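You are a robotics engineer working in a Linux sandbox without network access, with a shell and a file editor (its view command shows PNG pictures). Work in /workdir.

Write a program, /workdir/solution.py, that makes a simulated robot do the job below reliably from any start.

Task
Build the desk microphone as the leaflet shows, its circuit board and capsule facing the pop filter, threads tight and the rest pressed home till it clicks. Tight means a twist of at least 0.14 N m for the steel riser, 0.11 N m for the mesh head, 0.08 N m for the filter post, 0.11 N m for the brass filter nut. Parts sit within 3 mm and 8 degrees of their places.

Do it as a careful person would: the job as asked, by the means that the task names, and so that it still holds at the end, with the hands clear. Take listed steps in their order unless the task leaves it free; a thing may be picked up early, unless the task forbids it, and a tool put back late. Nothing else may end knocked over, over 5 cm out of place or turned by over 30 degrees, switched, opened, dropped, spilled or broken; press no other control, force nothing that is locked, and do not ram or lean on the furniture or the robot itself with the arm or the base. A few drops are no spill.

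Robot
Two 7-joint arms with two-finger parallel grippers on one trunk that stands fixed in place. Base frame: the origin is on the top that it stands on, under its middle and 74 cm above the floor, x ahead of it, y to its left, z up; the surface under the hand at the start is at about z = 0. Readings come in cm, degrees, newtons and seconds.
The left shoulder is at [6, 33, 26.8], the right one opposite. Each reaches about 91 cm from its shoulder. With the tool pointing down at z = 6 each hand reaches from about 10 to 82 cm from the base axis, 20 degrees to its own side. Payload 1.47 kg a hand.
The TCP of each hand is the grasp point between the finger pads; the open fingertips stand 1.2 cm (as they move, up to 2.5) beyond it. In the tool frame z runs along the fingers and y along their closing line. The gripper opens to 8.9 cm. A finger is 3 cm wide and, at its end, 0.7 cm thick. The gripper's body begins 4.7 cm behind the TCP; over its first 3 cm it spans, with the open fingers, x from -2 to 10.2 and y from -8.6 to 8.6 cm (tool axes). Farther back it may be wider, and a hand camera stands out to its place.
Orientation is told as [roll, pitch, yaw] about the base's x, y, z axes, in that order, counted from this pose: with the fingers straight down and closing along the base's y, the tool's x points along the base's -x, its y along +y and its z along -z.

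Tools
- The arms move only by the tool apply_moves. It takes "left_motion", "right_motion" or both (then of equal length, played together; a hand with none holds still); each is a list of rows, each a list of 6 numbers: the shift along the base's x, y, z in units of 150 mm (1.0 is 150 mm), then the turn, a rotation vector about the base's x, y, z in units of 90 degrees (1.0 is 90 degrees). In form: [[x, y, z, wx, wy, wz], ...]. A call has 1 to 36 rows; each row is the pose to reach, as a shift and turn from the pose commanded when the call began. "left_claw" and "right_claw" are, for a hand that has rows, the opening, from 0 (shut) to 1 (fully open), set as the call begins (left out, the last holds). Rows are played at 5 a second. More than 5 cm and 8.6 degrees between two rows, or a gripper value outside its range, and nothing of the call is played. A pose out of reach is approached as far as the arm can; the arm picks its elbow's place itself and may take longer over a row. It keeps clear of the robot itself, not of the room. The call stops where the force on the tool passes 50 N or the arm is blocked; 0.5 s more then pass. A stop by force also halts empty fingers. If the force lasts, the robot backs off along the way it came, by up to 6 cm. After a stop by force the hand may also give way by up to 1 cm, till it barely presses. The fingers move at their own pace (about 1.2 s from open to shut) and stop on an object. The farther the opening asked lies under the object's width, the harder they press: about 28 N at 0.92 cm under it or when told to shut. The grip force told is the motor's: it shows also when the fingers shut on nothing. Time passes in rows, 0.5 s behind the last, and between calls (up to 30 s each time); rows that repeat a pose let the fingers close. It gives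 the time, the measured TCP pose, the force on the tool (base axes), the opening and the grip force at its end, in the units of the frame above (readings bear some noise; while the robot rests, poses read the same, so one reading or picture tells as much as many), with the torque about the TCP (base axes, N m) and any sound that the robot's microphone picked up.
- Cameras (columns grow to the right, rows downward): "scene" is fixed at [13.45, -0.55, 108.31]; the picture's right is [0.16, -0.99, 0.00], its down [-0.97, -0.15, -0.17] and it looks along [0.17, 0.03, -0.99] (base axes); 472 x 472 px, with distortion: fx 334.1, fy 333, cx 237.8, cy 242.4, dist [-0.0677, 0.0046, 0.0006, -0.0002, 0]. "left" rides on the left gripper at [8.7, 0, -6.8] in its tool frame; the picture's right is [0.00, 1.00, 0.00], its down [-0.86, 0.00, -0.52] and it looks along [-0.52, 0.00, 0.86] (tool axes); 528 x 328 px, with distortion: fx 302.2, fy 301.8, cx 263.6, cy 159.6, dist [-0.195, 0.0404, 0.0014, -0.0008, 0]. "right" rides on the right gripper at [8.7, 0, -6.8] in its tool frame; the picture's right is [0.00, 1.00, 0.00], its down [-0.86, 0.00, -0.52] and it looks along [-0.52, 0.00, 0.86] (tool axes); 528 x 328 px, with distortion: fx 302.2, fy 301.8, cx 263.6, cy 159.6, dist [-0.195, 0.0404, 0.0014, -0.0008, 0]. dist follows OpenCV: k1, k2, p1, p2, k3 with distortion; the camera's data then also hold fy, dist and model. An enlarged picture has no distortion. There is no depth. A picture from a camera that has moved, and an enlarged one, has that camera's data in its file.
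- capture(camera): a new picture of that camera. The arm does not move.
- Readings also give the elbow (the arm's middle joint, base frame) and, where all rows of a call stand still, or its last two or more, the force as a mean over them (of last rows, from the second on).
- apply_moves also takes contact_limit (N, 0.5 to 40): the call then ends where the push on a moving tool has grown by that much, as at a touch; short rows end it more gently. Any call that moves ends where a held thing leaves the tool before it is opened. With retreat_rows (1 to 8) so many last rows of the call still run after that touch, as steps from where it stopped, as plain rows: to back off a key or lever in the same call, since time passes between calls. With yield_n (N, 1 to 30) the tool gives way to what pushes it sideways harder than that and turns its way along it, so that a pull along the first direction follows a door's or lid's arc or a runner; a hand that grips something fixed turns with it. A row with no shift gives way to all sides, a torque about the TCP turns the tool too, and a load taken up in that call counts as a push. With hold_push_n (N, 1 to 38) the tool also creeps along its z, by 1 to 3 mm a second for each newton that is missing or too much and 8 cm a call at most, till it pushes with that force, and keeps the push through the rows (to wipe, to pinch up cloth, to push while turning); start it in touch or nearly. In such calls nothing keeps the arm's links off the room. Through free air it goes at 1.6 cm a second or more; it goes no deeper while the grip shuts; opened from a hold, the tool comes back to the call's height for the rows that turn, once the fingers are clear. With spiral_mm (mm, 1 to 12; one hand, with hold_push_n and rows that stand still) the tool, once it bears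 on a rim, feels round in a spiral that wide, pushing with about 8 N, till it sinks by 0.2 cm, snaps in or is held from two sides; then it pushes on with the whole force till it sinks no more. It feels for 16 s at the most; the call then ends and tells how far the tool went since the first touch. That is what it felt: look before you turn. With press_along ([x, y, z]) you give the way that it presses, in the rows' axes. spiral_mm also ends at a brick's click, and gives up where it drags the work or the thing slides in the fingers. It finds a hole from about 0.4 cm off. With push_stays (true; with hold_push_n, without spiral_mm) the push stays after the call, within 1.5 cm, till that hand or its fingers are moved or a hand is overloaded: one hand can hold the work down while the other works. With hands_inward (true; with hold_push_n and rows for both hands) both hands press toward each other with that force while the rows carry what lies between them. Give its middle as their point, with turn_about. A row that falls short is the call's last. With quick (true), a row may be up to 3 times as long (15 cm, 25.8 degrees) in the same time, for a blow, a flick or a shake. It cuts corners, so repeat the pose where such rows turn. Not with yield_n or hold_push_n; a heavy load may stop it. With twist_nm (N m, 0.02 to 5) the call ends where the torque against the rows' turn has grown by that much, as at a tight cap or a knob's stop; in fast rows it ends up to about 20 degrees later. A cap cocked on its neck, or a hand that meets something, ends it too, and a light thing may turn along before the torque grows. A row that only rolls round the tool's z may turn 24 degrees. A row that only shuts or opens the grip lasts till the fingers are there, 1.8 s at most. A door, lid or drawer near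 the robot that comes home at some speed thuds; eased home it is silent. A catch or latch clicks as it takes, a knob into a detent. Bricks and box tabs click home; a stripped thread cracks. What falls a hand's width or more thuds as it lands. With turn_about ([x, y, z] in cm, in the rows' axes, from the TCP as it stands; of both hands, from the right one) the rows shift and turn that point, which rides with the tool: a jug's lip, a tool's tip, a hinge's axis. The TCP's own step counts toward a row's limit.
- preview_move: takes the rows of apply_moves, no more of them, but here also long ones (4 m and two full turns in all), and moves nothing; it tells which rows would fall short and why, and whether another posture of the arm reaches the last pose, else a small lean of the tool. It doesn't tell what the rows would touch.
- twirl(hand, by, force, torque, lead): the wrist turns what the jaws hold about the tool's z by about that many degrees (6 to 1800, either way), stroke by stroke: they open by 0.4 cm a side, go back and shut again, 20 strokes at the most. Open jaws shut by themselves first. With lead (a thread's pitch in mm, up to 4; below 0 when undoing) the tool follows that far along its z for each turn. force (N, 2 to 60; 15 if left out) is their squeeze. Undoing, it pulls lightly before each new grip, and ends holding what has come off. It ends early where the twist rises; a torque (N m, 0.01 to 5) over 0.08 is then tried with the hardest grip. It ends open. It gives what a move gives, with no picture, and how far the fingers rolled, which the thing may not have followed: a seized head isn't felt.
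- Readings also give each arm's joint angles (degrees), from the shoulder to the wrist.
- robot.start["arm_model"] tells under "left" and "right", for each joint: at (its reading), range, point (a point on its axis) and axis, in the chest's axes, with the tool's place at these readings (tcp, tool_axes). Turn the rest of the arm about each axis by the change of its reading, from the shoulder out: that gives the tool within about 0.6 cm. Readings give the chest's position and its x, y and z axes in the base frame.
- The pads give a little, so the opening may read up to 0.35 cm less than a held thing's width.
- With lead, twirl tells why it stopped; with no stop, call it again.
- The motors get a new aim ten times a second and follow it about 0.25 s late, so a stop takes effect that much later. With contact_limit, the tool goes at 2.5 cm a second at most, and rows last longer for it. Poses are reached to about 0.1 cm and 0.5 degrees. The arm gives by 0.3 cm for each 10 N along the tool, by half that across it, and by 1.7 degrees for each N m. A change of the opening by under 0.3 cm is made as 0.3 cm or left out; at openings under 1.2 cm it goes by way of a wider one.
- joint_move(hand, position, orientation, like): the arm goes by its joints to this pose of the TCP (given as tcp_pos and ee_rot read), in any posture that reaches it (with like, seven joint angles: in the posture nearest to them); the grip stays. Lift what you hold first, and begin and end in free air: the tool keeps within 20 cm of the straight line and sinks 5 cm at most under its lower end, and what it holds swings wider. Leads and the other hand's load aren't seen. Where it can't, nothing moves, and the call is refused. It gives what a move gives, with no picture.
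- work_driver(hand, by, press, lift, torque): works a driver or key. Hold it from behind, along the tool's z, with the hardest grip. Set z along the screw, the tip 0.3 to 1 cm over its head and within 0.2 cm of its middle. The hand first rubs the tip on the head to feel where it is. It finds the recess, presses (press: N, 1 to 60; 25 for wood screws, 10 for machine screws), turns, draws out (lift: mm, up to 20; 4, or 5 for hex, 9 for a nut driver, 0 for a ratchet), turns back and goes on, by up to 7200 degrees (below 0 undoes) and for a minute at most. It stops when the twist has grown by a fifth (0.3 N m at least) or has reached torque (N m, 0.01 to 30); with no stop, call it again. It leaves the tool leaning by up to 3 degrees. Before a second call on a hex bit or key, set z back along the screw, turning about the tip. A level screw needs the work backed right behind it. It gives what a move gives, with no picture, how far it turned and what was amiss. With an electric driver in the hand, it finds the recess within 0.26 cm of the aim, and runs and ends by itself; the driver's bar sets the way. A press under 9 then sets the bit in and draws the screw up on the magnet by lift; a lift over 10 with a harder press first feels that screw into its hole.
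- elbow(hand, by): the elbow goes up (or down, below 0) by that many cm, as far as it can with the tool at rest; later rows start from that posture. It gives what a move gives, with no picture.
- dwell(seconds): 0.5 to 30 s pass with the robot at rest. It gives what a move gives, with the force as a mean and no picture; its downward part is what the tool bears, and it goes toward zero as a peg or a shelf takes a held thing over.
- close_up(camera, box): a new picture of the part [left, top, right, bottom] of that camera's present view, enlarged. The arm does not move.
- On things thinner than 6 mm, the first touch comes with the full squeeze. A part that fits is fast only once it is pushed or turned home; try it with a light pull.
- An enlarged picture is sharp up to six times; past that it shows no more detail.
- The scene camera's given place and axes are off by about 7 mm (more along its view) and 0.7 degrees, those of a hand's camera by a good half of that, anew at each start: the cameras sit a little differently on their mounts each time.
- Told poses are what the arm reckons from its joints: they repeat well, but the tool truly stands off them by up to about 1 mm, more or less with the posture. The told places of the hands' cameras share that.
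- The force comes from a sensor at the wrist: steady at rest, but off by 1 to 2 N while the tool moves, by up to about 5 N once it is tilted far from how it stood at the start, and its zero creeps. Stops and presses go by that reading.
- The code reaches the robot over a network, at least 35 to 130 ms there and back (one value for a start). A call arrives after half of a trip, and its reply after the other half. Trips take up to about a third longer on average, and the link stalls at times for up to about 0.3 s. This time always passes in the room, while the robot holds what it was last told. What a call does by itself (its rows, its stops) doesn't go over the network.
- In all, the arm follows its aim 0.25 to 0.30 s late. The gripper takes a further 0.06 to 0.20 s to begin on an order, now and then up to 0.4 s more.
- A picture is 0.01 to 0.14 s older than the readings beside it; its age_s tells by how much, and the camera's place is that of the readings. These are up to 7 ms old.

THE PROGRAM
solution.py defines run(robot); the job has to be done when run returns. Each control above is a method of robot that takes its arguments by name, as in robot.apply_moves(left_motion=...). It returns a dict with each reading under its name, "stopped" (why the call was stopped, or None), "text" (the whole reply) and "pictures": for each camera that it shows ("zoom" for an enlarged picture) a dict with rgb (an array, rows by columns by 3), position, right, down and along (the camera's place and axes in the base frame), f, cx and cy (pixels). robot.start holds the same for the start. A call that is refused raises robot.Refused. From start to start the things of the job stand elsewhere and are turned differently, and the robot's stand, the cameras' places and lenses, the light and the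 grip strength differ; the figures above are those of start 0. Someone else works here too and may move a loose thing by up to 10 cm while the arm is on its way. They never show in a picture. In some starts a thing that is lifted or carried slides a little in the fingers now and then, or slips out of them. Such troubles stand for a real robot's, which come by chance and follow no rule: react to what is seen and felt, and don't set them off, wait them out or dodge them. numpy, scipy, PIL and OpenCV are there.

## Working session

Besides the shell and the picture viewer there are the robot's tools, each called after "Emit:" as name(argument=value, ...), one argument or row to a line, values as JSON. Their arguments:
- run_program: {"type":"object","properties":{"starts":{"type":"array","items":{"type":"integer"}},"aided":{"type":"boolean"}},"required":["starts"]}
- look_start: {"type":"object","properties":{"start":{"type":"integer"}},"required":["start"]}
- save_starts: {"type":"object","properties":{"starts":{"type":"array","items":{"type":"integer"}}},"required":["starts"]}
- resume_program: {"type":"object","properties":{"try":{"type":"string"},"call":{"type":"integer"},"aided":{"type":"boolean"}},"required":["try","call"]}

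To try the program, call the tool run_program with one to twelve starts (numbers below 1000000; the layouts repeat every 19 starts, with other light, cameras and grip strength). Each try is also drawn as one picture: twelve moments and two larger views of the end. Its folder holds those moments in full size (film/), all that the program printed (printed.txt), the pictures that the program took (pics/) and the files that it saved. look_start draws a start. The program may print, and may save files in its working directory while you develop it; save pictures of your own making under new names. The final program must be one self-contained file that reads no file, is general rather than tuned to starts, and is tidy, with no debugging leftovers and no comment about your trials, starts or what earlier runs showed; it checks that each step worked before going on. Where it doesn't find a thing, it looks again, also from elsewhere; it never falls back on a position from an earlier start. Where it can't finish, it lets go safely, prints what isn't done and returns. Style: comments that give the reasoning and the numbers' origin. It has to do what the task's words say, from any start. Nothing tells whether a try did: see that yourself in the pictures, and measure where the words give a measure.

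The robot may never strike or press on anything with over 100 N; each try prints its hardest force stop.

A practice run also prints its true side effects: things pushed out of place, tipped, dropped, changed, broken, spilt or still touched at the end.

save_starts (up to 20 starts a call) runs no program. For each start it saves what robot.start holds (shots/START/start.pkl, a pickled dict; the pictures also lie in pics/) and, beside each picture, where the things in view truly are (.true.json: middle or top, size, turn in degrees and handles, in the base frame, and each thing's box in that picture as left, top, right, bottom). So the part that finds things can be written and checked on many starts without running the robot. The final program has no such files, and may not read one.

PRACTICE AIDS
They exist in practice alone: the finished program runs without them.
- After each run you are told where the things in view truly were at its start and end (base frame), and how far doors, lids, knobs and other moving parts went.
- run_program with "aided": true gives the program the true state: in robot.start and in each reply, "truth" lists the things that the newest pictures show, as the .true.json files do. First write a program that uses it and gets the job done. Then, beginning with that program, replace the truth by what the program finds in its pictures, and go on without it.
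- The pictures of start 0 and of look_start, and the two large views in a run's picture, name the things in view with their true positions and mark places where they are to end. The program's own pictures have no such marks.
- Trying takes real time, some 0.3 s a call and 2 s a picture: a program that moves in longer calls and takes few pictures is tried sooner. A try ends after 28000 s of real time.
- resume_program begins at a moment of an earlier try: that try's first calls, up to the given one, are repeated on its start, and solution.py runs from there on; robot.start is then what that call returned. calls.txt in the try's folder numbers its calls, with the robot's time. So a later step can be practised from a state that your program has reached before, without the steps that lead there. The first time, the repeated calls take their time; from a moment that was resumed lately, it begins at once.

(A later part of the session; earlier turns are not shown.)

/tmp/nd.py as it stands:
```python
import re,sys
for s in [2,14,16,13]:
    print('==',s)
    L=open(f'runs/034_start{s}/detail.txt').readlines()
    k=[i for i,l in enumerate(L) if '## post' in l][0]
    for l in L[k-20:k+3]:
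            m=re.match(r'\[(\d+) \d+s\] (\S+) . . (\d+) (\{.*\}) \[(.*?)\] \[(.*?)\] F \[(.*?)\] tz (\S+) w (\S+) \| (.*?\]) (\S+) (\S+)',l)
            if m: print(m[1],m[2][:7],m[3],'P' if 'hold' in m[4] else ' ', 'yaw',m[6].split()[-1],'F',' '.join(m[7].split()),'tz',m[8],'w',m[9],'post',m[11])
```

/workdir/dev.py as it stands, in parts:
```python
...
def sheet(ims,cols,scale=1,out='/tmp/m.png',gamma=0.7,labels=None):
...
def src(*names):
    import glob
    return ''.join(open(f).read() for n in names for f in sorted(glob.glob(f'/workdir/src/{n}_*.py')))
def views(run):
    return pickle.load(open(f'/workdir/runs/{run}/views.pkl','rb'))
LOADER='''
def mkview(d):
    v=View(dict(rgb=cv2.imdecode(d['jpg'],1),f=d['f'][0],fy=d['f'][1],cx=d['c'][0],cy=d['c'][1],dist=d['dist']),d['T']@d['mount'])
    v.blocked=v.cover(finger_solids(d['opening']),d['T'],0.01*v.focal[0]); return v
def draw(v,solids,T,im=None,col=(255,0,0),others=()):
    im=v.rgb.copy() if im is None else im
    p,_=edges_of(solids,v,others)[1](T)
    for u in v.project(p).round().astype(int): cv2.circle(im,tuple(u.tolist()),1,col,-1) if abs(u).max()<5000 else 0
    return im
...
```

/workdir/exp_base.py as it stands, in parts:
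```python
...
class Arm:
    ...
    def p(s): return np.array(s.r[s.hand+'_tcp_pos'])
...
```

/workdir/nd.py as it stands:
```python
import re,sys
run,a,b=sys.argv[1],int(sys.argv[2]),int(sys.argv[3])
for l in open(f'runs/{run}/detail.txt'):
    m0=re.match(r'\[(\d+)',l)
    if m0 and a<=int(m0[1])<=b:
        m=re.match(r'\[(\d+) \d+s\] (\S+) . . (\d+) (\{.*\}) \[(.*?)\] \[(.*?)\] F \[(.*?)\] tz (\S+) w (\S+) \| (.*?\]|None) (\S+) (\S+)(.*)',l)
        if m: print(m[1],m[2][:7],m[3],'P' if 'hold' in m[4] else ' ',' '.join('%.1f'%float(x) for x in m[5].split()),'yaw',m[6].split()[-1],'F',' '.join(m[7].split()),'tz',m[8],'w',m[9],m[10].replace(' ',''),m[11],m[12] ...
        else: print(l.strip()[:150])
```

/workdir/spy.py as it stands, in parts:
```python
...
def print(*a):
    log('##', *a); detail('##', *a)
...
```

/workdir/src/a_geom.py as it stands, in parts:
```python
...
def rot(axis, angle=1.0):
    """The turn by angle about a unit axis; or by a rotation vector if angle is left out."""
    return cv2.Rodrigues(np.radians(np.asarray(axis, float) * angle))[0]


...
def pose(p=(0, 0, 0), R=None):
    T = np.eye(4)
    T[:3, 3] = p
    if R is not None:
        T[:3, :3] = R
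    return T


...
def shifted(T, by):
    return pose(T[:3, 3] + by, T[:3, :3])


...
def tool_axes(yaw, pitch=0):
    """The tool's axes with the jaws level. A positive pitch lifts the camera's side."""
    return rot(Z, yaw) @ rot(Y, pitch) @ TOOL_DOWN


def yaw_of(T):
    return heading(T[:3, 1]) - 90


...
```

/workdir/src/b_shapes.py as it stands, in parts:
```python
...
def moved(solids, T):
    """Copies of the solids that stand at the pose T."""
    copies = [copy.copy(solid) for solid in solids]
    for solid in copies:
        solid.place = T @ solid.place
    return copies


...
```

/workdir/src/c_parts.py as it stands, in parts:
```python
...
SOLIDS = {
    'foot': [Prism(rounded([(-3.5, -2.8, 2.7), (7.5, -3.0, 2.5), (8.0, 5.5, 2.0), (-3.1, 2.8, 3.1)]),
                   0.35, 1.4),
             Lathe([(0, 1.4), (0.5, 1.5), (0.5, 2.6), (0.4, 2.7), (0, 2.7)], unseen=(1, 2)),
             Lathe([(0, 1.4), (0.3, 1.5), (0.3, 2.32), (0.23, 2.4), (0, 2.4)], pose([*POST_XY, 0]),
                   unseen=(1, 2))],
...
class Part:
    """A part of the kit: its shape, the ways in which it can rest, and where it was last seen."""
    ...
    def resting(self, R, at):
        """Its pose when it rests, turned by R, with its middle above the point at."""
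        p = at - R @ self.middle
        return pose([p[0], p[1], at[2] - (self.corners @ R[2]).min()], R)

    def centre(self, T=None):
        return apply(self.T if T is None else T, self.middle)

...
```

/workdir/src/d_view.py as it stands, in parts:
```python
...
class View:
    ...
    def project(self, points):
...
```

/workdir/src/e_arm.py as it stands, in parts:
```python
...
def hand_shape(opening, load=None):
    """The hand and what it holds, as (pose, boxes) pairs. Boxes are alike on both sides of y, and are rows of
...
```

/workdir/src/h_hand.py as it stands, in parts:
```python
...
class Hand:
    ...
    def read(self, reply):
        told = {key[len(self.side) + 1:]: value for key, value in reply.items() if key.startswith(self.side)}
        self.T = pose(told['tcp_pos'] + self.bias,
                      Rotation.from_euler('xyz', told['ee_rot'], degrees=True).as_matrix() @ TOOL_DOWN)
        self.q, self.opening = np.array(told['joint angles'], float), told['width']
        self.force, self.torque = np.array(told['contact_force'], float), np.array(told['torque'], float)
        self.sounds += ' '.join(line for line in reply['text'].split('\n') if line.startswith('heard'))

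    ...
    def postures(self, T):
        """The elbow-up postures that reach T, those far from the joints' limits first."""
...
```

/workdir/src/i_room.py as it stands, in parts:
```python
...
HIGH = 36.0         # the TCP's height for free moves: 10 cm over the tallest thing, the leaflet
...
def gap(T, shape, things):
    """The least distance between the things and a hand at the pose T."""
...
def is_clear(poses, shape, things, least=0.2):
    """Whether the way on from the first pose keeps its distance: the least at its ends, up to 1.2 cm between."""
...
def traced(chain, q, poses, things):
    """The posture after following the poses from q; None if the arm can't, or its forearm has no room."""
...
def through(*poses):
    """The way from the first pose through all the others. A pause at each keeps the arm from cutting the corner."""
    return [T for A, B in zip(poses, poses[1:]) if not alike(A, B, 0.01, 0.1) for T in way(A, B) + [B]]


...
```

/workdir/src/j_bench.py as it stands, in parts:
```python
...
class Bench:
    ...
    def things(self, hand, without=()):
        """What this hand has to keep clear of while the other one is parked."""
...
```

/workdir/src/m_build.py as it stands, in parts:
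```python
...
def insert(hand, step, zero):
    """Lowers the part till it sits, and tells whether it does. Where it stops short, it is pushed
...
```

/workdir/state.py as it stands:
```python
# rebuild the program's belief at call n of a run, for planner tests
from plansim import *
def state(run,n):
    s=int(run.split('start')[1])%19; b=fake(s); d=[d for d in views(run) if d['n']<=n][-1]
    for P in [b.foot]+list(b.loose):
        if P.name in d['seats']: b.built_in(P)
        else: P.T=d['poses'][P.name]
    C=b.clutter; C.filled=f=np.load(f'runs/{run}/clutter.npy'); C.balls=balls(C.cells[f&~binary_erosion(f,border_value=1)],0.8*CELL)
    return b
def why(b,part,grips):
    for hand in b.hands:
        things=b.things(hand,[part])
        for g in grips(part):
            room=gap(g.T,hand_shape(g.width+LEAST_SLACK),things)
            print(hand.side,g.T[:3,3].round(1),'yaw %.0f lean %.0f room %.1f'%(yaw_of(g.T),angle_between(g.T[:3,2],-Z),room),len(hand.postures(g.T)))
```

View /tmp/m.png

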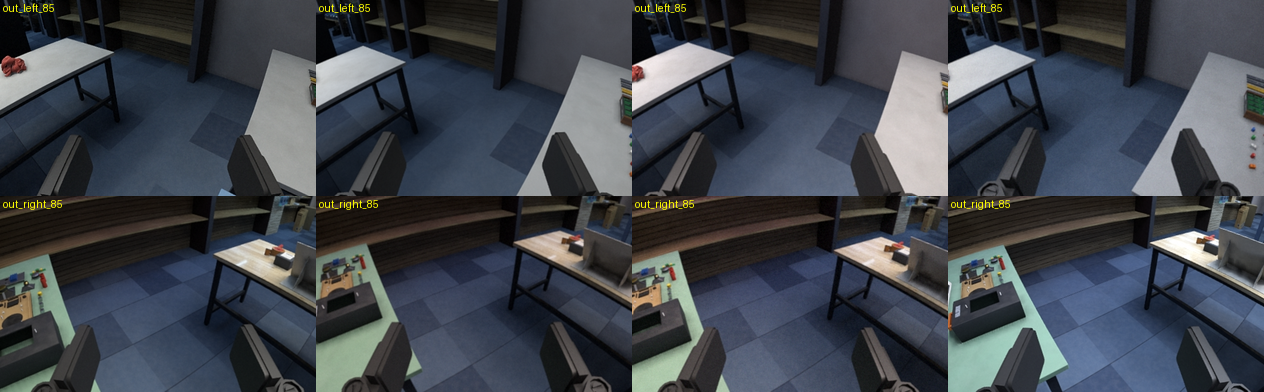

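```bash
cd /workdir; cat src/f_find.py src/d_view.py
```

```text
# ======================================================================================
# Telling the parts from the bench, and from each other.
# ======================================================================================
BENCH_TINT = np.array([-0.42, -0.19])   # the blue mat's log(R/B) and log(G/B) under white light


def tint_of(rgb, blur):
    logs = np.log(cv2.GaussianBlur(rgb.astype(np.float32), (0, 0), blur) + 6)
    return logs[..., :2] - logs[..., 2:]


def colour_cast(view):
    """By how much this camera and the light shift all colours; the mat fills most of a wide picture."""
    tint = tint_of(view.rgb, 3)[view.rgb[..., 2] > 60]
    return np.median(tint[tint[:, 0] < np.percentile(tint[:, 0], 10) + 0.2], 0) - BENCH_TINT


class Colours:
    """What a picture's pixels show, at about the given number of pixels per cm."""

    def __init__(self, view, cast, scale, shrink=1.0):
        self.shrink = shrink
        rgb, blocked = (cv2.resize(a, None, fx=shrink, fy=shrink, interpolation=cv2.INTER_AREA)
                        for a in (view.rgb, view.blocked.astype(np.uint8)))
        tint = tint_of(rgb, 0.8) - cast
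        strength, hue = np.linalg.norm(tint, axis=2), np.degrees(np.arctan2(tint[..., 1], tint[..., 0])) % 360
        vivid = (strength > 0.35) & (blocked == 0)
        self.hues = {'red': vivid & ((hue < 16) | (hue > 320)), 'orange': vivid & (hue > 14) & (hue < 35),
                     'yellow': vivid & (hue > 33) & (hue < 65), 'green': vivid & (hue > 80) & (hue < 175),
                     'blue': vivid & (hue > 195) & (hue < 230) & (strength > 0.72)}
        # The bench is a wide stretch that is blue and without edges. Shade keeps its tint.
        off = np.linalg.norm(tint - BENCH_TINT, axis=2)
        light = np.log(cv2.GaussianBlur(rgb.astype(np.float32).mean(2), (0, 0), 1.0) + 10)
        smooth = np.hypot(cv2.Sobel(light, -1, 1, 0), cv2.Sobel(light, -1, 0, 1)) / 8 < 0.04
        plain = ((off < 0.24) & smooth & (blocked == 0)).astype(np.uint8)
        _, labels, stats, _ = cv2.connectedComponentsWithStats(plain, connectivity=4)
        wide = stats[:, cv2.CC_STAT_AREA] > 14 * scale ** 2      # more than fits inside the ring
        wide[0] = False
        self.bench = wide[labels] | ((cv2.dilate(wide[labels].astype(np.uint8), disc(1)) > 0) & (off < 0.24))
        # Evidence of a thing, from -1 to 1. Sharp shadows and mirrored blue say next to nothing.
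        usual = np.median(light[self.bench]) if self.bench.any() else 0
        self.pale = (light > usual - 0.1) & ~(self.bench | self.hues['yellow'] | self.hues['orange'])     # paper: 0.35 over
        sure = np.maximum((off - 0.12) / 0.15, (light - usual - 0.2) / 0.15)
        shade = np.clip((usual - light - 0.15) / 0.5, 0, 0.7)
        self.evidence = np.where(self.bench, shade - 1, np.clip(sure, 0.25, 1)).astype(np.float32) * (blocked == 0)

    def place(self, patches):
        return [(patch + 0.5) * self.shrink - 0.5 for patch in patches]

    def suits(self, name, mask):
        """Whether the pixels under the mask have the colours of that part."""
        shares = {hue: where[mask].mean() for hue, where in self.hues.items()}
        hue, least = HUES.get(name, (None, 0))
        foreign = sum(share for other, share in shares.items() if other not in (hue, 'blue'))     # steel mirrors blue
        return shares.get(hue, 0) >= least and foreign < (0.25 if hue is None else 0.35 + shares[hue])


def stencil(patches, shape, rim):
    """1 inside a shape and -0.5 in a rim around it: a thing must fill it and end with it."""
    inside = paint(patches, shape)
    return (1.5 * inside - 0.5 * cv2.dilate(inside, disc(rim))).astype(np.float32)


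def guesses(part, view, colours, at, spread):
    """Poses within spread of the point at whose outlines match the picture best."""
    scale = view.scale(at) * colours.shrink
    rim, slack = max(2, round(0.35 * scale)), int(spread * scale) + 1
    border = int(part.size * scale * 1.5) + slack + rim
    evidence = cv2.copyMakeBorder(colours.evidence, *[border] * 4, cv2.BORDER_CONSTANT, value=0)
    found = []
    for k, rest in enumerate(part.rests):
        upright = abs(rest[2, 2]) > 0.999
        span = PERIOD.get(part.name, 360 * (part.name in ROLLS)) if upright else 360
        for yaw in np.arange(0, span or 1, 10 if part.size > 9 else 15):
            R = rot(Z, yaw) @ rest
            rise = part.centre(part.resting(R, at))[2]
            below = view.at_height(view.project(at), rise) * [1, 1, 0] + Z * at[2]
            T = part.resting(R, below)
            patches = colours.place(view.outline(part.solids, T))
            low = np.floor(np.vstack(patches).min(0)).astype(int) - rim - 1
            size = np.ceil(np.vstack(patches).max(0)).astype(int) + rim + 2 - low
            (left, top), (right, bottom) = low + border - slack, low + size + border + slack
            if min(left, top) < 0 or right > evidence.shape[1] or bottom > evidence.shape[0]:
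                continue
            shape = stencil([patch - low for patch in patches], size[::-1], rim)
            _, merit, _, best = cv2.minMaxLoc(cv2.matchTemplate(evidence[top:bottom, left:right], shape, cv2.TM_CCORR))
            middle = part.centre(T)
            move = view.at_height(view.project(middle) + (np.array(best) - slack) / colours.shrink, middle[2]) - middle
            found.append((merit, merit / np.abs(shape).sum(), k, yaw, shifted(T, move)))
    found.sort(key=lambda guess: -guess[0])
    kept = []
    for merit, share, k, yaw, T in found:
        if share > 0.25 and merit > 0.7 * found[0][0] and len(kept) < 8 \
                and all(k != k2 or abs(wrap(yaw - yaw2)) > 25 for k2, yaw2, _ in kept) \
                and sum(k == k2 for k2, _, _ in kept) < 4:
            kept.append((k, yaw, T))
    return [T for _, _, T in kept]


def edges_of(solids, view, others=()):
    """What fit_edges needs to draw a shape for this view, with a point for every five pixels."""
    return view, lambda T: visible_edges(solids, T, view.eye, max(0.08, 5 / view.scale(T[:3, 3])), others)


def on_bench(part, T):
    """The ways in which a resting part can differ from the pose T."""
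    lying = abs(T[2, 2]) < 0.999
    turns = [15 * Z * (lying or part.name in ROLLS), 15 * T[:3, 2] * (lying and part.name == 'frame')]
    return freedom([X, Y], turns)


def recognise(parts, view, cast, at, spread, expected=None):
    """The (merit, part, pose) of every reading of what this picture shows near the point at."""
    def covered(part, T):
        return paint(colours.place(view.outline(part.solids, T)), colours.bench.shape)

    readings = []
    shrink = min(1.0, (7 if min(part.size for part in parts) < 16 else 3) / view.scale(at))
    colours = Colours(view, cast, view.scale(at) * shrink, shrink)
    for part in parts:
        tries = [T for T in guesses(part, view, colours, at, spread) if colours.suits(part.name, covered(part, T) > 0)]
        for T in tries + [part.T] * (part is expected):
            sight = edges_of(part.solids, view)
            T = settle(sight, T, (X, Y), 0.7, Z, 20 * (part.name in ROLLS or abs(T[2, 2]) < 0.999))
            T, support = fit_edges([sight], T, on_bench(part, T))
            inside = covered(part, T)
            rim = cv2.dilate(inside, disc(3)) > cv2.dilate(inside, disc(1))
            if inside.any() and rim.any():
                contrast = (colours.evidence[inside > 0].mean() - colours.evidence[rim].mean()) / 2
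                readings.append((support + contrast, part, T))
    return sorted(readings, key=lambda reading: -reading[0])


# ======================================================================================
# Pictures, and fitting a known shape to the edges in them.
# ======================================================================================
WIDTH, HEIGHT = 528, 328    # px, of every picture from a hand's camera


class View:
    """A picture with the pose of its camera (x to the right, y down, z along the view)."""

    def __init__(self, picture, camera):
        self.rgb = picture['rgb']
        self.camera, self.eye = camera, camera[:3, 3]
        self.focal = np.array([picture['f'], picture.get('fy', picture['f'])], float)
        self.centre = np.array([picture['cx'], picture['cy']], float)
        self.dist = np.array(picture.get('dist', np.zeros(5)), float)
        # The root evens out the grain, so that an edge counts alike in light and shade.
        self.tone = np.sqrt(cv2.GaussianBlur(self.rgb.astype(np.float32), (0, 0), 1.0) + 4)
        self.blocked = np.zeros((HEIGHT, WIDTH), bool)      # where the hand hides the room
        self.fields = {}

    def project(self, points):
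        q = (np.asarray(points, float) - self.eye) @ self.camera[:3, :3]
        xy = q[..., :2] / np.maximum(q[..., 2:], 0.5)
        if self.dist.any():
            k1, k2, p1, p2, _ = self.dist
            x, y = xy[..., 0], xy[..., 1]
            r2 = np.minimum(x * x + y * y, 2.0)     # the lens model ends just outside the picture
            grow = 1 + k1 * r2 + k2 * r2 * r2 + 2 * p1 * y + 2 * p2 * x
            xy = np.stack([x * grow + p2 * r2, y * grow + p1 * r2], -1)
        return xy * self.focal + self.centre

    def at_height(self, pixel, z):
        """The point at height z that this pixel shows."""
        flat = ((np.asarray(pixel, float) - self.centre) / self.focal).reshape(1, 1, 2)
        ray = self.camera[:3, :3] @ [*cv2.undistortPoints(flat, np.eye(3), self.dist).ravel(), 1]
        return self.eye + ray * (z - self.eye[2]) / min(ray[2], -0.05)

    def scale(self, point):
        """Pixels per cm at that point."""
        return self.focal[0] / max((point - self.eye) @ self.camera[:3, 2], 1.0)

    def shows(self, pixels, margin=3):
        """Which pixels lie in the picture, and not behind the hand."""
        inside = ((pixels >= margin) & (pixels < [WIDTH - 1 - margin, HEIGHT - 1 - margin])).all(-1)
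        at = np.clip(pixels + 0.5, 0, [WIDTH - 1, HEIGHT - 1]).astype(int)
        return inside & ~self.blocked[at[..., 1], at[..., 0]]

    def outline(self, solids, T):
        """The convex patches that a shape at the pose T covers in the picture."""
        patches = []
        for solid, S in placed(solids, T):
            pieces = apply(S, solid.pieces)
            patches += list(self.project(pieces[((pieces - self.eye) @ self.camera[:3, 2]).min(1) > 0.5]))
        return patches

    def cover(self, solids, T, grow=0):
        mask = paint(self.outline(solids, T), (HEIGHT, WIDTH))
        return (cv2.dilate(mask, disc(grow)) if grow else mask) > 0

    def normals(self, points, ways):
        """The pixels of edge points, and the directions across their edges."""
        pixels = self.project(points)
        return pixels, unit(self.project(points + 0.01 * ways) - pixels)[:, ::-1] * [1, -1]

    def nearest_edges(self, pixels, across, reach):
        """For each point: how far across its edge the best edge of the picture lies, and how clear it is."""
        steps = np.arange(-reach - 1, reach + 1.01, 0.5)
        lines = pixels[:, None] + across[:, None] * steps[:, None]
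        profile = 0
        for aside in (-2, 0, 2):    # the mean along the edge calms the grain
            at = (lines + aside * (across[:, ::-1] * [1, -1])[:, None]).astype(np.float32)
            profile = profile + cv2.remap(self.tone, at, None, cv2.INTER_LINEAR, None, cv2.BORDER_REPLICATE) / 3
        slope = np.linalg.norm(profile[:, 2:] - profile[:, :-2], axis=2)
        before, here, after, steps = slope[:, :-2], slope[:, 1:-1], slope[:, 2:], steps[2:-2]
        merit = (here >= before) * (here >= after) * here / (here + FAINT) * np.exp(-(steps / reach) ** 2)
        best = np.arange(len(merit)), merit.argmax(1)
        a, b, c = before[best], here[best], after[best]
        offset = steps[best[1]] + 0.5 * np.clip(0.5 * (a - c) / (a - 2 * b + c - 1e-9), -1, 1)
        return offset, b * b / (b * b + FAINT ** 2) * (merit[best] > 0)

    def edge_field(self, blur):
        """The edges' directions as complex numbers of twice their angle, up to 1 long. Texture and
        grain point all ways and so cancel out; an edge counts the same whichever side is the brighter."""
        if blur not in self.fields:
            soft = cv2.GaussianBlur(self.tone, (0, 0), 0.8)
            du, dv = cv2.Sobel(soft, -1, 1, 0) / 8, cv2.Sobel(soft, -1, 0, 1) / 8
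            field = np.dstack([(du * du - dv * dv).sum(2), 2 * (du * dv).sum(2)])
            field /= (du * du + dv * dv).sum(2)[..., None] + (0.6 * FAINT) ** 2
            crest = cv2.Canny((du * 1000).astype(np.int16), (dv * 1000).astype(np.int16), 30, 50, L2gradient=True)
            field[self.blocked | (crest == 0)] = 0
            field = cv2.GaussianBlur(field, (0, 0), blur) * np.float32(2.3 * blur)     # 1 again on a clean edge
            field /= np.maximum(np.linalg.norm(field, axis=2, keepdims=True), 1)
            field = cv2.copyMakeBorder(field, 1, 1, 1, 1, cv2.BORDER_CONSTANT, value=0)
            self.fields[blur] = field.view(np.complex64)[..., 0]
        return self.fields[blur]

    def support(self, pixels, across, blur):
        """How well the picture bears out an edge at each of these points, from -1 to 1."""
        u, v = np.moveaxis(np.clip(pixels + 1.5, 0, [WIDTH + 1, HEIGHT + 1]).astype(np.int16), -1, 0)
        return (self.edge_field(blur)[v, u] * (across[..., 0] - 1j * across[..., 1]).astype(np.complex64) ** 2).real


FAINT = 0.25    # a slope of View.tone per pixel, some three times that of the grain


def disc(radius):
    return cv2.getStructuringElement(cv2.MORPH_ELLIPSE, (2 * int(radius) + 1,) * 2)


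def paint(patches, shape):
    mask = np.zeros(shape, np.uint8)
    for patch in patches:
        corners = np.clip(patch * 8, -2e5, 2e5).astype(np.int32)
        cv2.fillConvexPoly(mask, cv2.convexHull(corners), 1, cv2.LINE_8, 3)
    return mask


def freedom(shifts=(), turns=(), shift=0.01, turn=0.1, lever=(0, 0, 0)):
    """How unsure a pose is, as a covariance: by shift (cm) and turn (degrees) in all ways, and more along
    or about the given vectors, whose lengths tell by how much. The lever leads from the turns' pivot to the pose."""
    ways = [np.r_[v, 0, 0, 0] for v in shifts] + [np.r_[np.cross(np.radians(v), lever), v] for v in turns]
    return np.diag([shift ** 2] * 3 + [turn ** 2] * 3) + sum(np.outer(v, v) for v in ways)


def settle(sight, T, plane, reach, axis=Z, swing=0):
    """The pose near T at which a shape's edges are best borne out by one picture. All shifts within
    reach along the plane's two vectors are tried, with all turns within swing about the axis."""
    view, edges = sight
    points, ways = edges(T)
    seen = np.flatnonzero(view.shows(view.project(points), -20))
    if len(seen) < 8:
        return T
    seen = seen[::max(1, len(seen) // 120)]
    points, ways, middle = points[seen], ways[seen], points[seen].mean(0)
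    step = max(2.0 / view.scale(middle), reach / 10)
    line = np.arange(-int(reach / step), int(reach / step) + 1) * step
    grid = np.stack(np.meshgrid(line, line), -1).reshape(-1, 2)
    grid = grid[np.hypot(*grid.T) <= reach + step / 2]
    shifts = (view.project(middle + grid @ np.array(plane)) - view.project(middle)).astype(np.float32)
    count = int(np.radians(swing) * np.linalg.norm(points - middle, axis=1).max() / (1.5 * step))
    best = -np.inf, T
    for angle in np.linspace(-swing, swing, 2 * count + 1) if count else [0]:
        R = rot(axis, angle)
        pixels, across = view.normals(middle + (points - middle) @ R.T, ways @ R.T)
        merit = view.support(pixels.astype(np.float32) + shifts[:, None], across, 1.8).mean(1)
        merit -= 0.03 * ((grid ** 2).sum(1) / reach ** 2 + (angle / max(swing, 1)) ** 2)    # of equals, the nearest
        if merit.max() > best[0]:
            best = merit.max(), shifted(turned(T, R, middle), grid[merit.argmax()] @ np.array(plane))
    return best[1]


def fit_edges(sights, T, unsure, reach=0.15):
    """Moves the pose T so that a shape's edges fall on those in the pictures.

    sights: (view, edges) pairs, where edges(T) gives the points and directions to be seen.
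    reach: how far off (cm) the edges may be at first. Returns the pose, and how well the
    pictures bear out its edges (0 for a wrong pose, 0.5 to 1 for a right one).
    """
    stiffness, moved, support = np.linalg.inv(unsure), np.zeros(6), []
    for k, reach in enumerate(np.minimum(reach, [1, 0.12, 0.08, 0.06, 0.04, 0.04])):
        if k % 3 == 0:
            drawn, drawn_at = [edges(T) for _, edges in sights], inv(T)
        rows, misses, weights, support = [], [], [], []
        for (view, _), (points, ways) in zip(sights, drawn):
            points, ways = apply(T @ drawn_at, points), ways @ (T @ drawn_at)[:3, :3].T
            seen = view.shows(view.project(points))
            if seen.sum() < 8:
                continue
            points, (pixels, across) = points[seen], view.normals(points[seen], ways[seen])
            scale = view.scale(points.mean(0))
            near = max(reach * scale, 2.0)
            offset, clear = view.nearest_edges(pixels, across, near)
            clear *= np.clip(view.support(pixels + across * offset[:, None], across, 1.0), 0, 1)
            support.append(view.support(pixels, across, 1.0))
            pull = np.stack([((view.project(points + 0.01 * e) - pixels) * across).sum(1) for e in np.eye(3)], 1) * 100
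            rows.append(np.c_[pull, np.radians(np.cross(points - T[:3, 3], pull))] / scale)
            misses.append(offset / scale)
            # The errors of a picture's points go together; they count as 20 readings of 0.02 cm each.
            weights.append(clear / (1 + (offset / (0.4 * near)) ** 2) * 20 / len(points) / max(0.02, reach / 3) ** 2)
        if not rows:
            return T, 0.0
        J, miss, weight = np.vstack(rows), np.concatenate(misses), np.concatenate(weights)
        step = np.linalg.solve(J.T @ (J * weight[:, None]) + stiffness, J.T @ (weight * miss) - stiffness @ moved)
        moved += step
        T = pose(T[:3, 3] + step[:3], rot(step[3:]) @ T[:3, :3])
    return T, float(np.concatenate(support).mean())
```

```bash
cd /workdir; cat > /tmp/t2.py <<'E'
from state import *
b=state('037_start12',100); P={p.name:p for p in b.loose}; part=P['head']; h=b.hands[1]
part.T=part.resting(rot(Z,-101)@part.rests[1],np.array([26,24,0.]))
T=pose([26.33,23.98,7.78],tool_axes(-11.2)); things=b.things(h); shape=hand_shape(5.62)
print(h.chain.limits.T)
for q in h.postures(T):
  print(q)
  for up, out in ((0, 0), (8, 0), (16, 0), (2, 8), (16, 10), (8, 16)):
        bend = shifted(T, Z * np.clip(HIGH - T[2, 3], 0, up) + X * out)
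        poses = through(T, bend, pose([max(bend[0, 3], 22), bend[1, 3], max(HIGH, T[2, 3])], tool_axes(yaw_of(T))))
        print(up,out,is_clear([T] + poses, shape, things),traced(h.chain, q, poses, things),[round(gap(p,shape,things),1) for p in poses[::2]])
E
OMP_NUM_THREADS=1 timeout 500 python3 -c "import sys; sys.path.insert(0,'.'); exec(open('/tmp/t2.py').read())" | cut -c1-250; grep -h 'preview' runs/037_*/detail.txt | sed 's/.*(row [0-9]*: //; s/; short.*//' | sort | uniq -c
```

```text
[[-175. -116. -175.   -3. -175.  -95. -175.]
 [ 175.  118.  175.  181.  175.  178.  175.]]
[ 70.365  35.345  -0.001  93.076   0.001  51.572 -98.446]
0 0 False [ 70.366  31.311  -0.005  52.224   0.001  96.445 -98.447] [np.float64(2.9), np.float64(2.9), np.float64(1.5), np.float64(0.3), np.float64(-0.7), np.float64(-1.3)]
8 0 False [ 70.366  31.146  -0.005  52.528   0.001  96.282 -98.447] [np.float64(2.8), np.float64(3.0), np.float64(2.2), np.float64(1.1), np.float64(-0.1), np.float64(-1.3)]
16 0 False [ 70.366  31.326  -0.005  52.197   0.001  96.46  -98.447] [np.float64(2.8), np.float64(3.0), np.float64(1.8), np.float64(1.2), np.float64(0.2), np.float64(-0.7), np.float64(-1.3)]
2 8 True None [np.float64(0.9), np.float64(4.0), np.float64(4.0), np.float64(4.0), np.float64(4.0), np.float64(4.0), np.float64(4.0)]
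16 10 True None [np.float64(2.3), np.float64(4.0), np.float64(4.0), np.float64(4.0), np.float64(4.0), np.float64(4.0), np.float64(4.0)]
8 16 True None [np.float64(1.5), np.float64(4.0), np.float64(4.0), np.float64(4.0), np.float64(4.0), np.float64(4.0), np.float64(4.0), np.float64(4.0)]
      1 [239 396s] preview : the arm would meet the other arm
      1 [248 408s] preview : the arm would meet the other arm
      3 the arm would meet the other arm
      2 the arm would meet the robot's body
```

```bash
cd /workdir; grep -E 'identify|confirm filter' runs/037_start18/log.txt | head -70 | cut -c1-110 | grep -vE '\] None' | head -30;  grep -hE 'identify.*\] None' runs/037_*/log.txt | wc -l; grep -hE 'identify' runs/037_*/log.txt | grep -v None | awk '{ if ($0 ~ /no truth/) print }' | head
```

```text
[14 17s]    identify [ 43. -14.] deck 1.42 [-0.01  0.06 -0.  ] tilt 0.0/0
[15 17s]    identify [35. 37.] mount 1.33 [ 0.1  -0.01 -0.06] tilt 0.0/0
[16 17s]    identify [34. 12.] sleeve 1.36 [ 0.07  0.09 -0.  ] tilt 0.0/0
[17 17s]    identify [36.  5.] capsule 1.38 [0.07 0.05 0.04] tilt 98.9/99
[18 17s]    identify [34. 28.] board 1.21 [ 0.09 -0.   -0.  ] tilt 0.0/0 yaw -0.1
[21 30s]    identify [22. -2.] foot 0.93 [ 0.7  -0.5  -0.23] tilt 0.2/0 yaw -0.6
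[24 34s]    identify [ 10. -20.] head 0.98 [-0.04  0.16 -0.07] tilt 90.0/90
[25 34s]    identify [15. 15.] riser 0.95 [0.04 0.03 0.  ] tilt 90.0/90
[26 34s]    identify [ 20. -33.] ring 1.33 [-0.08  0.13 -0.  ] tilt 0.0/0
[27 34s]    identify [ 25. -15.] nut 1.45 [-0.02  0.06 -0.  ] tilt 0.0/0
[43 58s]    identify [35. -4.] frame 1.21 [ 0.02  0.11 -0.05] tilt 90.0/90
[46 63s]    identify [ 27. -25.] post 1.15 [-0.09  0.08  0.  ] tilt 0.0/0
[155 298s]    identify [  7. -44.] filter 0.74 [ 2.08 -0.15 -0.04] tilt 0.0/0 yaw 177.2
[156 298s]    identify [54. -4.] filter 0.71 [47.81 38.84 -0.04] tilt 0.0/0 yaw -34.3
[206 411s]    confirm filter False 1 0.71 [60.25 12.82 -0.  ] tilt 0.0/0 yaw -34.3
[459 828s]    confirm filter True 1 0.74 [-49.35 -37.73  -0.08] tilt 0.0/0 yaw -34.3
[519 927s]    identify [  3. -45.] filter 1.21 [ 0.06  0.23 -0.05] tilt 0.1/0 yaw -0.1
[744 1361s]    identify [ 25. -15.] nut 1.43 [ 0.02 -0.06  0.  ] tilt 0.0/0
[758 1382s]    identify [ 25. -15.] nut 1.42 [ 0.01 -0.07  0.  ] tilt 0.0/0
[771 1403s]    identify [ 25. -15.] nut 1.40 [-0.03 -0.05  0.  ] tilt 0.0/0
[784 1423s]    identify [ 25. -15.] nut 1.45 [-0.02 -0.05  0.  ] tilt 0.0/0
[797 1444s]    identify [ 25. -15.] nut 1.45 [-0.01 -0.06  0.  ] tilt 0.0/0
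[811 1464s]    identify [ 25. -15.] nut 1.41 [ 0.03 -0.08  0.  ] tilt 0.0/0
[825 1485s]    identify [ 25. -15.] nut 1.41 [ 0.04 -0.05  0.  ] tilt 0.0/0
127
```

```bash
cd /workdir; sed -n '/\[18[0-9] /,/\[29[0-9] /p' runs/037_start13/log.txt | cut -c1-150 | head -30; python3 nd.py 037_start13 186 236 | cut -c1-150
```

```text
[188 334s]    inserted True in 8 calls; z -0.05 [-0.02  0.    0.05] tilt 0.5/4
[205 355s]    NO CLICK
[232 390s]    NO CLICK
[234 394s]    foot 0.70 [-1.32  0.14  0.2 ] tilt 0.1/0 yaw 0.0
[235 394s] ## Setback: the mount doesn't sit in the fingers as it should.
[241 412s]    put down ['[20.6  28.8  -0.05] tilt 0.0/0[44. 39.  1.]']
[241 412s] TAKE mount left next_grips at [44.  39.   3.9] yaw -170 lean 0 w 4.60/6.40
[249 420s]    confirm mount False 1 0.00 [ 25.28 -24.79   0.26] tilt 0.0/0
[250 420s]    identify [47.  5.] None
[250 420s] ## Setback: the mount has been moved.
[253 424s]    identify [48.  5.] None
[254 424s]    identify [23.  8.] mount 1.33 [-0.06 -0.28 -0.05] tilt 0.0/0
[254 424s] TAKE mount right next_grips at [23.3  9.9  3.9] yaw -110 lean 0 w 4.60/6.40
[262 440s]    confirm mount True 11 1.32 [-0.09  0.13  0.06] tilt 0.0/0
[265 449s]    taken w 4.55 [-0.14  0.04  0.06] tilt 0.4/0
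[268 453s]    foot 0.73 [-0.13  0.13  0.18] tilt 0.2/0 yaw -0.6
[269 453s]    held 0.59 [-0.09  0.12  0.04] tilt 0.4/0 -> [-0.06  0.14  0.1 ] tilt 0.5/0
[270 453s]    target 0.52 [-0.18  0.17  0.31]
[275 464s]    inserted True in 3 calls; z -0.04 [-0.15  0.13  0.05] tilt 0.3/1
[290 482s]    BUILT mount [-0.   -0.15 -0.34] tilt 0.2/0
186 insert 6 P 37.6 6.7 10.5 yaw 162.7 F -0.8 0.6 3.1 tz 0.01 w 4.55 [37.7,6.7,7.8] 34.0 3  
187 insert 6 P 37.2 6.8 9.7 yaw 162.9 F -0.1 0.1 1.1 tz 0.0 w 4.55 [37.2,6.8,7.0] 35.0 4  stop6it sank and bears again, or is held from
188 insert 3   37.2 6.7 9.7 yaw 162.9 F 0.2 -0.1 0.7 tz 0.0 w 4.55 [37.2,6.7,7.0] 35.0 4  
189 press 3   37.2 6.7 9.7 yaw 162.9 F -0.5 0.5 3. tz 0.01 w 4.55 [37.2,6.7,7.0] 35.0 4  
190 press 3   37.2 6.7 9.7 yaw 162.9 F -2.9 2.1 7.7 tz 0.02 w 4.55 [37.3,6.7,7.0] 35.0 4  
191 press 3   37.2 6.7 9.6 yaw 162.9 F -2.6 1.1 9.1 tz 0.01 w 4.55 [37.3,6.7,7.0] 35.0 4  
192 press 3   37.2 6.7 9.6 yaw 162.9 F -1.7 1.4 12.2 tz 0.01 w 4.55 [37.3,6.7,7.0] 35.0 4  
193 press 3   37.2 6.7 9.6 yaw 162.9 F -2.5 2. 14.3 tz 0.02 w 4.55 [37.3,6.7,7.0] 35.0 5  
194 press 3   37.2 6.7 9.6 yaw 162.9 F -3.3 1.6 17.8 tz 0.02 w 4.55 [37.3,6.7,7.0] 35.0 5  
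195 press 3   37.2 6.7 9.6 yaw 162.8 F -3.2 0.8 19.3 tz 0.0 w 4.55 [37.3,6.7,6.9] 35.0 5  
196 press 3   37.1 6.7 9.6 yaw 162.9 F -2.8 2.1 21. tz 0.02 w 4.55 [37.3,6.7,6.9] 35.0 6  
197 press 3   37.1 6.7 9.6 yaw 162.9 F -3.8 2.2 24.6 tz 0.02 w 4.55 [37.3,6.7,6.9] 35.0 6  
198 press 3   37.1 6.7 9.6 yaw 162.9 F -2.5 2.3 25.2 tz 0.02 w 4.55 [37.3,6.7,6.9] 35.0 6  
199 press 3   37.1 6.7 9.6 yaw 162.9 F -3.3 1.8 28.7 tz 0.02 w 4.55 [37.2,6.7,6.9] 35.0 7  
200 press 3   37.1 6.7 9.6 yaw 162.9 F -4.2 2.5 31.1 tz 0.02 w 4.55 [37.2,6.7,6.9] 35.0 7  
201 press 3   37.1 6.8 9.6 yaw 162.9 F -2.2 2.2 32. tz 0.02 w 4.55 [37.2,6.7,6.9] 35.0 7  
202 press 3   37.1 6.8 9.5 yaw 162.9 F -3.1 2.1 35.9 tz 0.02 w 4.55 [37.2,6.7,6.9] 35.0 7  
203 press 3   36.9 6.9 9.6 yaw 162.8 F 3.3 -3.3 19.9 tz -0.05 w 4.55 [37.1,6.8,6.9] 35.0 7  
204 press 3   36.8 6.9 9.5 yaw 162.8 F 5.8 -4.3 8.6 tz -0.06 w 4.55 [37.0,6.9,6.9] 35.0 7  
205 press 3   36.9 6.9 9.6 yaw 162.7 F 7. -5.1 1.2 tz -0.07 w 4.55 [37.0,6.9,6.9] 35.0 6  
206 snap_in 1   36.9 6.9 9.6 yaw 162.7 F 0.3 0.2 0.4 tz -0.01 w 5.37 [23.4,10.2,1.3] 43.0 0  
207 snap_in 1   36.7 7.0 9.4 yaw 163.2 F 0.4 -0.3 0.3 tz 0.0 w 5.37 [23.4,10.2,1.3] 43.0 0  
208 snap_in 1   36.7 7.0 9.4 yaw 163.2 F 0.4 -0.4 0.1 tz -0.01 w 0.0 [23.4,10.2,1.3] 43.0 0  
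209 press 3   36.8 7.0 9.2 yaw 163.2 F 0.4 -0.4 0.4 tz 0.0 w 0.0 [23.4,10.2,1.3] 43.0 0  
210 press 3   36.8 7.0 9.1 yaw 163.2 F 0.6 -0.2 0.6 tz 0.01 w 0.0 [23.4,10.2,1.3] 43.0 0  
211 press 3   36.8 7.0 8.9 yaw 163.2 F 0.4 -0.3 0.5 tz 0.01 w 0.0 [23.4,10.2,1.3] 43.0 0  
212 press 3   36.8 7.0 8.8 yaw 163.2 F 0.4 -0.2 0.9 tz 0.0 w 0.0 [23.4,10.2,1.3] 43.0 0  
213 press 3   36.8 7.0 8.6 yaw 163.2 F 0.3 -0.2 0.5 tz 0.0 w 0.0 [23.4,10.2,1.3] 43.0 0  
214 press 3   36.8 7.0 8.4 yaw 163.2 F 0.4 -0.1 0.7 tz 0.0 w 0.0 [23.4,10.2,1.3] 43.0 0  
215 press 3   36.8 7.0 8.3 yaw 163.2 F 0.4 -0.1 0.5 tz 0.0 w 0.0 [23.4,10.2,1.3] 43.0 0  
216 press 3   36.8 7.0 8.1 yaw 163.2 F 0.1 0.2 0.3 tz 0.01 w 0.0 [23.4,10.2,1.3] 43.0 0  
217 press 3   36.8 7.0 8.1 yaw 163.2 F 0.4 -0.3 1.7 tz 0.01 w 0.0 [23.4,10.2,1.3] 43.0 0  
218 press 3   36.8 7.0 8.1 yaw 163.2 F -1.3 0.9 5.9 tz 0.01 w 0.0 [23.4,10.2,1.3] 43.0 0  
219 press 3   36.9 7.0 8.1 yaw 163.1 F -2.5 1. 9.7 tz -0.01 w 0.0 [23.4,10.2,1.3] 43.0 0  
220 press 3   36.9 7.0 8.1 yaw 163.1 F -3.5 1.8 12.3 tz -0.01 w 0.0 [23.4,10.2,1.3] 43.0 0  
221 press 3   36.9 7.0 8.1 yaw 163.2 F -1.9 1.8 13.1 tz 0.0 w 0.0 [23.4,10.2,1.3] 43.0 0  
222 press 3   36.9 7.0 8.1 yaw 163.2 F -2.6 1.6 16.7 tz 0.02 w 0.0 [23.4,10.2,1.3] 43.0 0  
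223 press 3   36.9 7.0 8.0 yaw 163.2 F -3.8 2.4 19.2 tz 0.02 w 0.0 [23.4,10.2,1.3] 43.0 0  
224 press 3   36.9 7.0 8.0 yaw 163.3 F -3.1 3. 22.2 tz 0.01 w 0.0 [23.4,10.2,1.3] 43.0 0  
225 press 3   36.9 7.0 8.0 yaw 163.3 F -3. 2. 23.8 tz 0.03 w 0.0 [23.4,10.2,1.3] 43.0 0  
226 press 3   36.8 7.0 8.0 yaw 163.3 F -2.4 2.7 27.1 tz 0.03 w 0.0 [23.4,10.2,1.3] 43.0 0  
227 press 3   36.8 7.0 8.0 yaw 163.3 F -2.2 1.8 28.3 tz 0.03 w 0.0 [23.4,10.2,1.3] 43.0 0  
228 press 3   36.8 7.0 8.0 yaw 163.3 F -2. 0.5 29.7 tz 0.08 w 0.0 [23.4,10.2,1.3] 43.0 0  
229 press 3   36.8 7.0 8.0 yaw 163.5 F -4.1 1.9 34.5 tz 0.14 w 0.0 [23.4,10.2,1.3] 43.0 0  
230 press 3   36.8 7.0 8.0 yaw 163.2 F 6.4 -4.5 15.8 tz 0.0 w 0.0 [23.4,10.2,1.3] 43.0 0  
231 press 3   36.7 7.1 8.0 yaw 163.2 F 4.4 -3.3 10. tz -0.01 w 0.0 [23.4,10.2,1.3] 43.0 0  
232 press 3   36.3 7.4 7.8 yaw 163.2 F 0.3 0.1 0.2 tz 0.0 w 0.0 [23.4,10.2,1.3] 43.0 0  
233 build_i 13   38.8 6.4 14.4 yaw 163.7 F 0.2 0. 0.4 tz -0.01 w 0.0 [23.4,10.2,1.3] 43.0 0  
[235 394s] ## Setback: the mount doesn't sit in the fingers as it should.
```

```bash
cd /workdir; sed -n '/BUILT riser/,/NO CLICK/p' runs/037_start13/log.txt | cut -c1-150; python3 nd.py 037_start13 176 187 | cut -c1-150; cat > /tmp/t.py <<'E'
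from dev import *
exec(src(*'abcdefghijk')); exec(LOADER)
V=[d for d in views('037_start13') if 172<=d['n']<=180 or 234<=d['n']<=235]
ims=[]
for d in V:
    v=mkview(d); T=d['poses']['foot']
    ims.append(draw(v,SOLIDS['foot']+moved(SOLIDS['riser'],d['seats']['riser']),T)); print(d['n'],d['tag'],d['T'][:3,3],T[:3,3],d['truth'].get('foot',{}).get('centre'),d['truth'].get('riser',{}).get('centre'))
sheet(ims,3,0.8)
E
python3 -c "import sys; sys.path.insert(0,'.'); exec(open('/tmp/t.py').read())"
```

```text
[160 272s]    BUILT riser [-0.2   0.1  -0.34] tilt 0.0/0
[160 272s] TAKE mount left next_grips at [41.1 34.9  3.9] yaw -180 lean 0 w 4.60/6.40
[170 284s]    confirm mount True 11 1.37 [0.05 0.1  0.06] tilt 0.0/0
[173 293s]    taken w 4.55 [0.06 0.08 0.05] tilt 0.0/0
[176 298s]    foot 0.71 [-1.31  0.13  0.2 ] tilt 0.1/0 yaw 0.0
[177 298s]    held 0.65 [ 0.09  0.06 -0.06] tilt 0.2/0 -> [0.04 0.05 0.06] tilt 0.2/0
[178 298s]    target 0.23 [-1.08  0.19  0.33]
[188 334s]    inserted True in 8 calls; z -0.05 [-0.02  0.    0.05] tilt 0.5/4
[205 355s]    NO CLICK
179 aim 9   37.9 6.4 10.9 yaw 163.2 F 0. 0. 0.1 tz 0.0 w 4.55 [37.9,6.5,8.2] 34.0 0  
180 build_i 0   37.9 6.4 10.9 yaw 163.2 F 0. -0.1 0.1 tz 0.0 w 4.55 [37.9,6.5,8.3] 34.0 0  
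181 insert 13   37.9 6.4 10.6 yaw 163.2 F 0.2 0. 0.7 tz -0.01 w 4.55 [37.9,6.5,7.9] 34.0 0  stop6the force on the tool changed by as much
182 insert 6 P 38.0 6.4 10.6 yaw 163.2 F -1.6 1.2 5.3 tz 0.0 w 4.55 [37.9,6.5,7.9] 34.0 1  
183 insert 6 P 37.6 6.4 10.5 yaw 161.4 F -0.9 -4. 8.6 tz -0.04 w 4.55 [37.7,6.3,7.8] 33.0 4  
184 insert 3   37.6 6.7 10.5 yaw 162.7 F 0.3 -0.3 0. tz 0.0 w 4.55 [37.6,6.7,7.9] 34.0 3  
185 insert 10   37.6 6.7 10.5 yaw 162.7 F 0.1 0.1 0.6 tz 0.01 w 4.55 [37.7,6.7,7.8] 34.0 3  stop3the force on the tool changed by as much
186 insert 6 P 37.6 6.7 10.5 yaw 162.7 F -0.8 0.6 3.1 tz 0.01 w 4.55 [37.7,6.7,7.8] 34.0 3  
187 insert 6 P 37.2 6.8 9.7 yaw 162.9 F -0.1 0.1 1.1 tz 0.0 w 4.55 [37.2,6.8,7.0] 35.0 4  stop6it sank and bears again, or is held from
176 build_in/aim/measure_foot [38.78   6.414 14.443] [38.804  6.406 -0.341] [41.1, 6.7, 1.4] [39.0, 6.3, 4.1]
177 build_in/aim/measure_held [38.78   6.413 14.452] [37.698  6.55  -0.334] [41.1, 6.7, 1.4] [39.0, 6.3, 4.1]
178 build_in/aim/measure_target [38.78   6.413 14.452] [37.698  6.55  -0.334] [41.1, 6.7, 1.4] [39.0, 6.3, 4.1]
234 build_in/aim/measure_foot [38.846  6.344 14.374] [37.698  6.55  -0.334] [41.1, 6.7, 1.4] [39.0, 6.3, 4.1]
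235 build_in/aim/measure_held [38.836  6.355 14.374] [37.688  6.538 -0.33 ] [41.1, 6.7, 1.4] [39.0, 6.3, 4.1]
```

View /tmp/m.png

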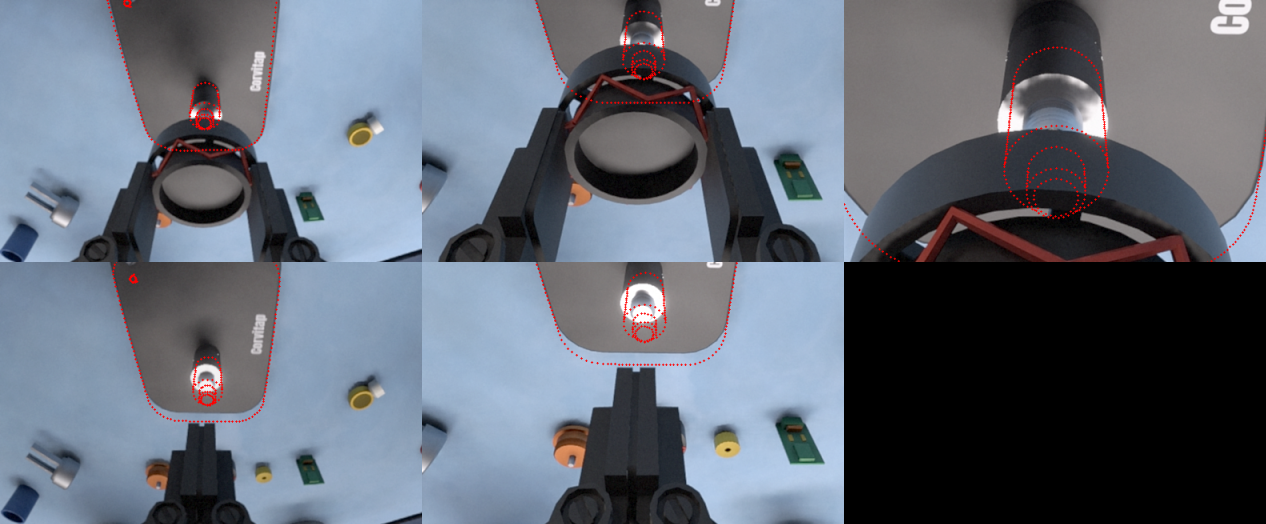

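```bash
cd /workdir; cat > /tmp/t.py <<'E'
from dev import *
exec(src(*'abcdefghijk')); exec(LOADER)
P=Part('filter'); T=P.resting(rot(Z,-56),np.array([4.6,-44.7,0]))
V=[d for d in views('037_start18') if d['n']<=157]
ims=[];L=[]
for d in V:
    v=mkview(d); px=v.project(P.centre(T))
    if (d['tag'].endswith('look') and (px>0).all() and (px<[528,328]).all()) or d['n']>=155:
        ims.append(cv2.circle(v.rgb.copy(),tuple(px.astype(int).tolist()),30,(255,0,0),1)); L.append(f"{d['n']} {d['side']} {(d['T']@d['mount'])[:3,3].round(0)}")
sheet(ims,3,0.8,labels=L)
E
python3 -c "import sys; sys.path.insert(0,'.'); exec(open('/tmp/t.py').read())"
```

```text
(no output)
```

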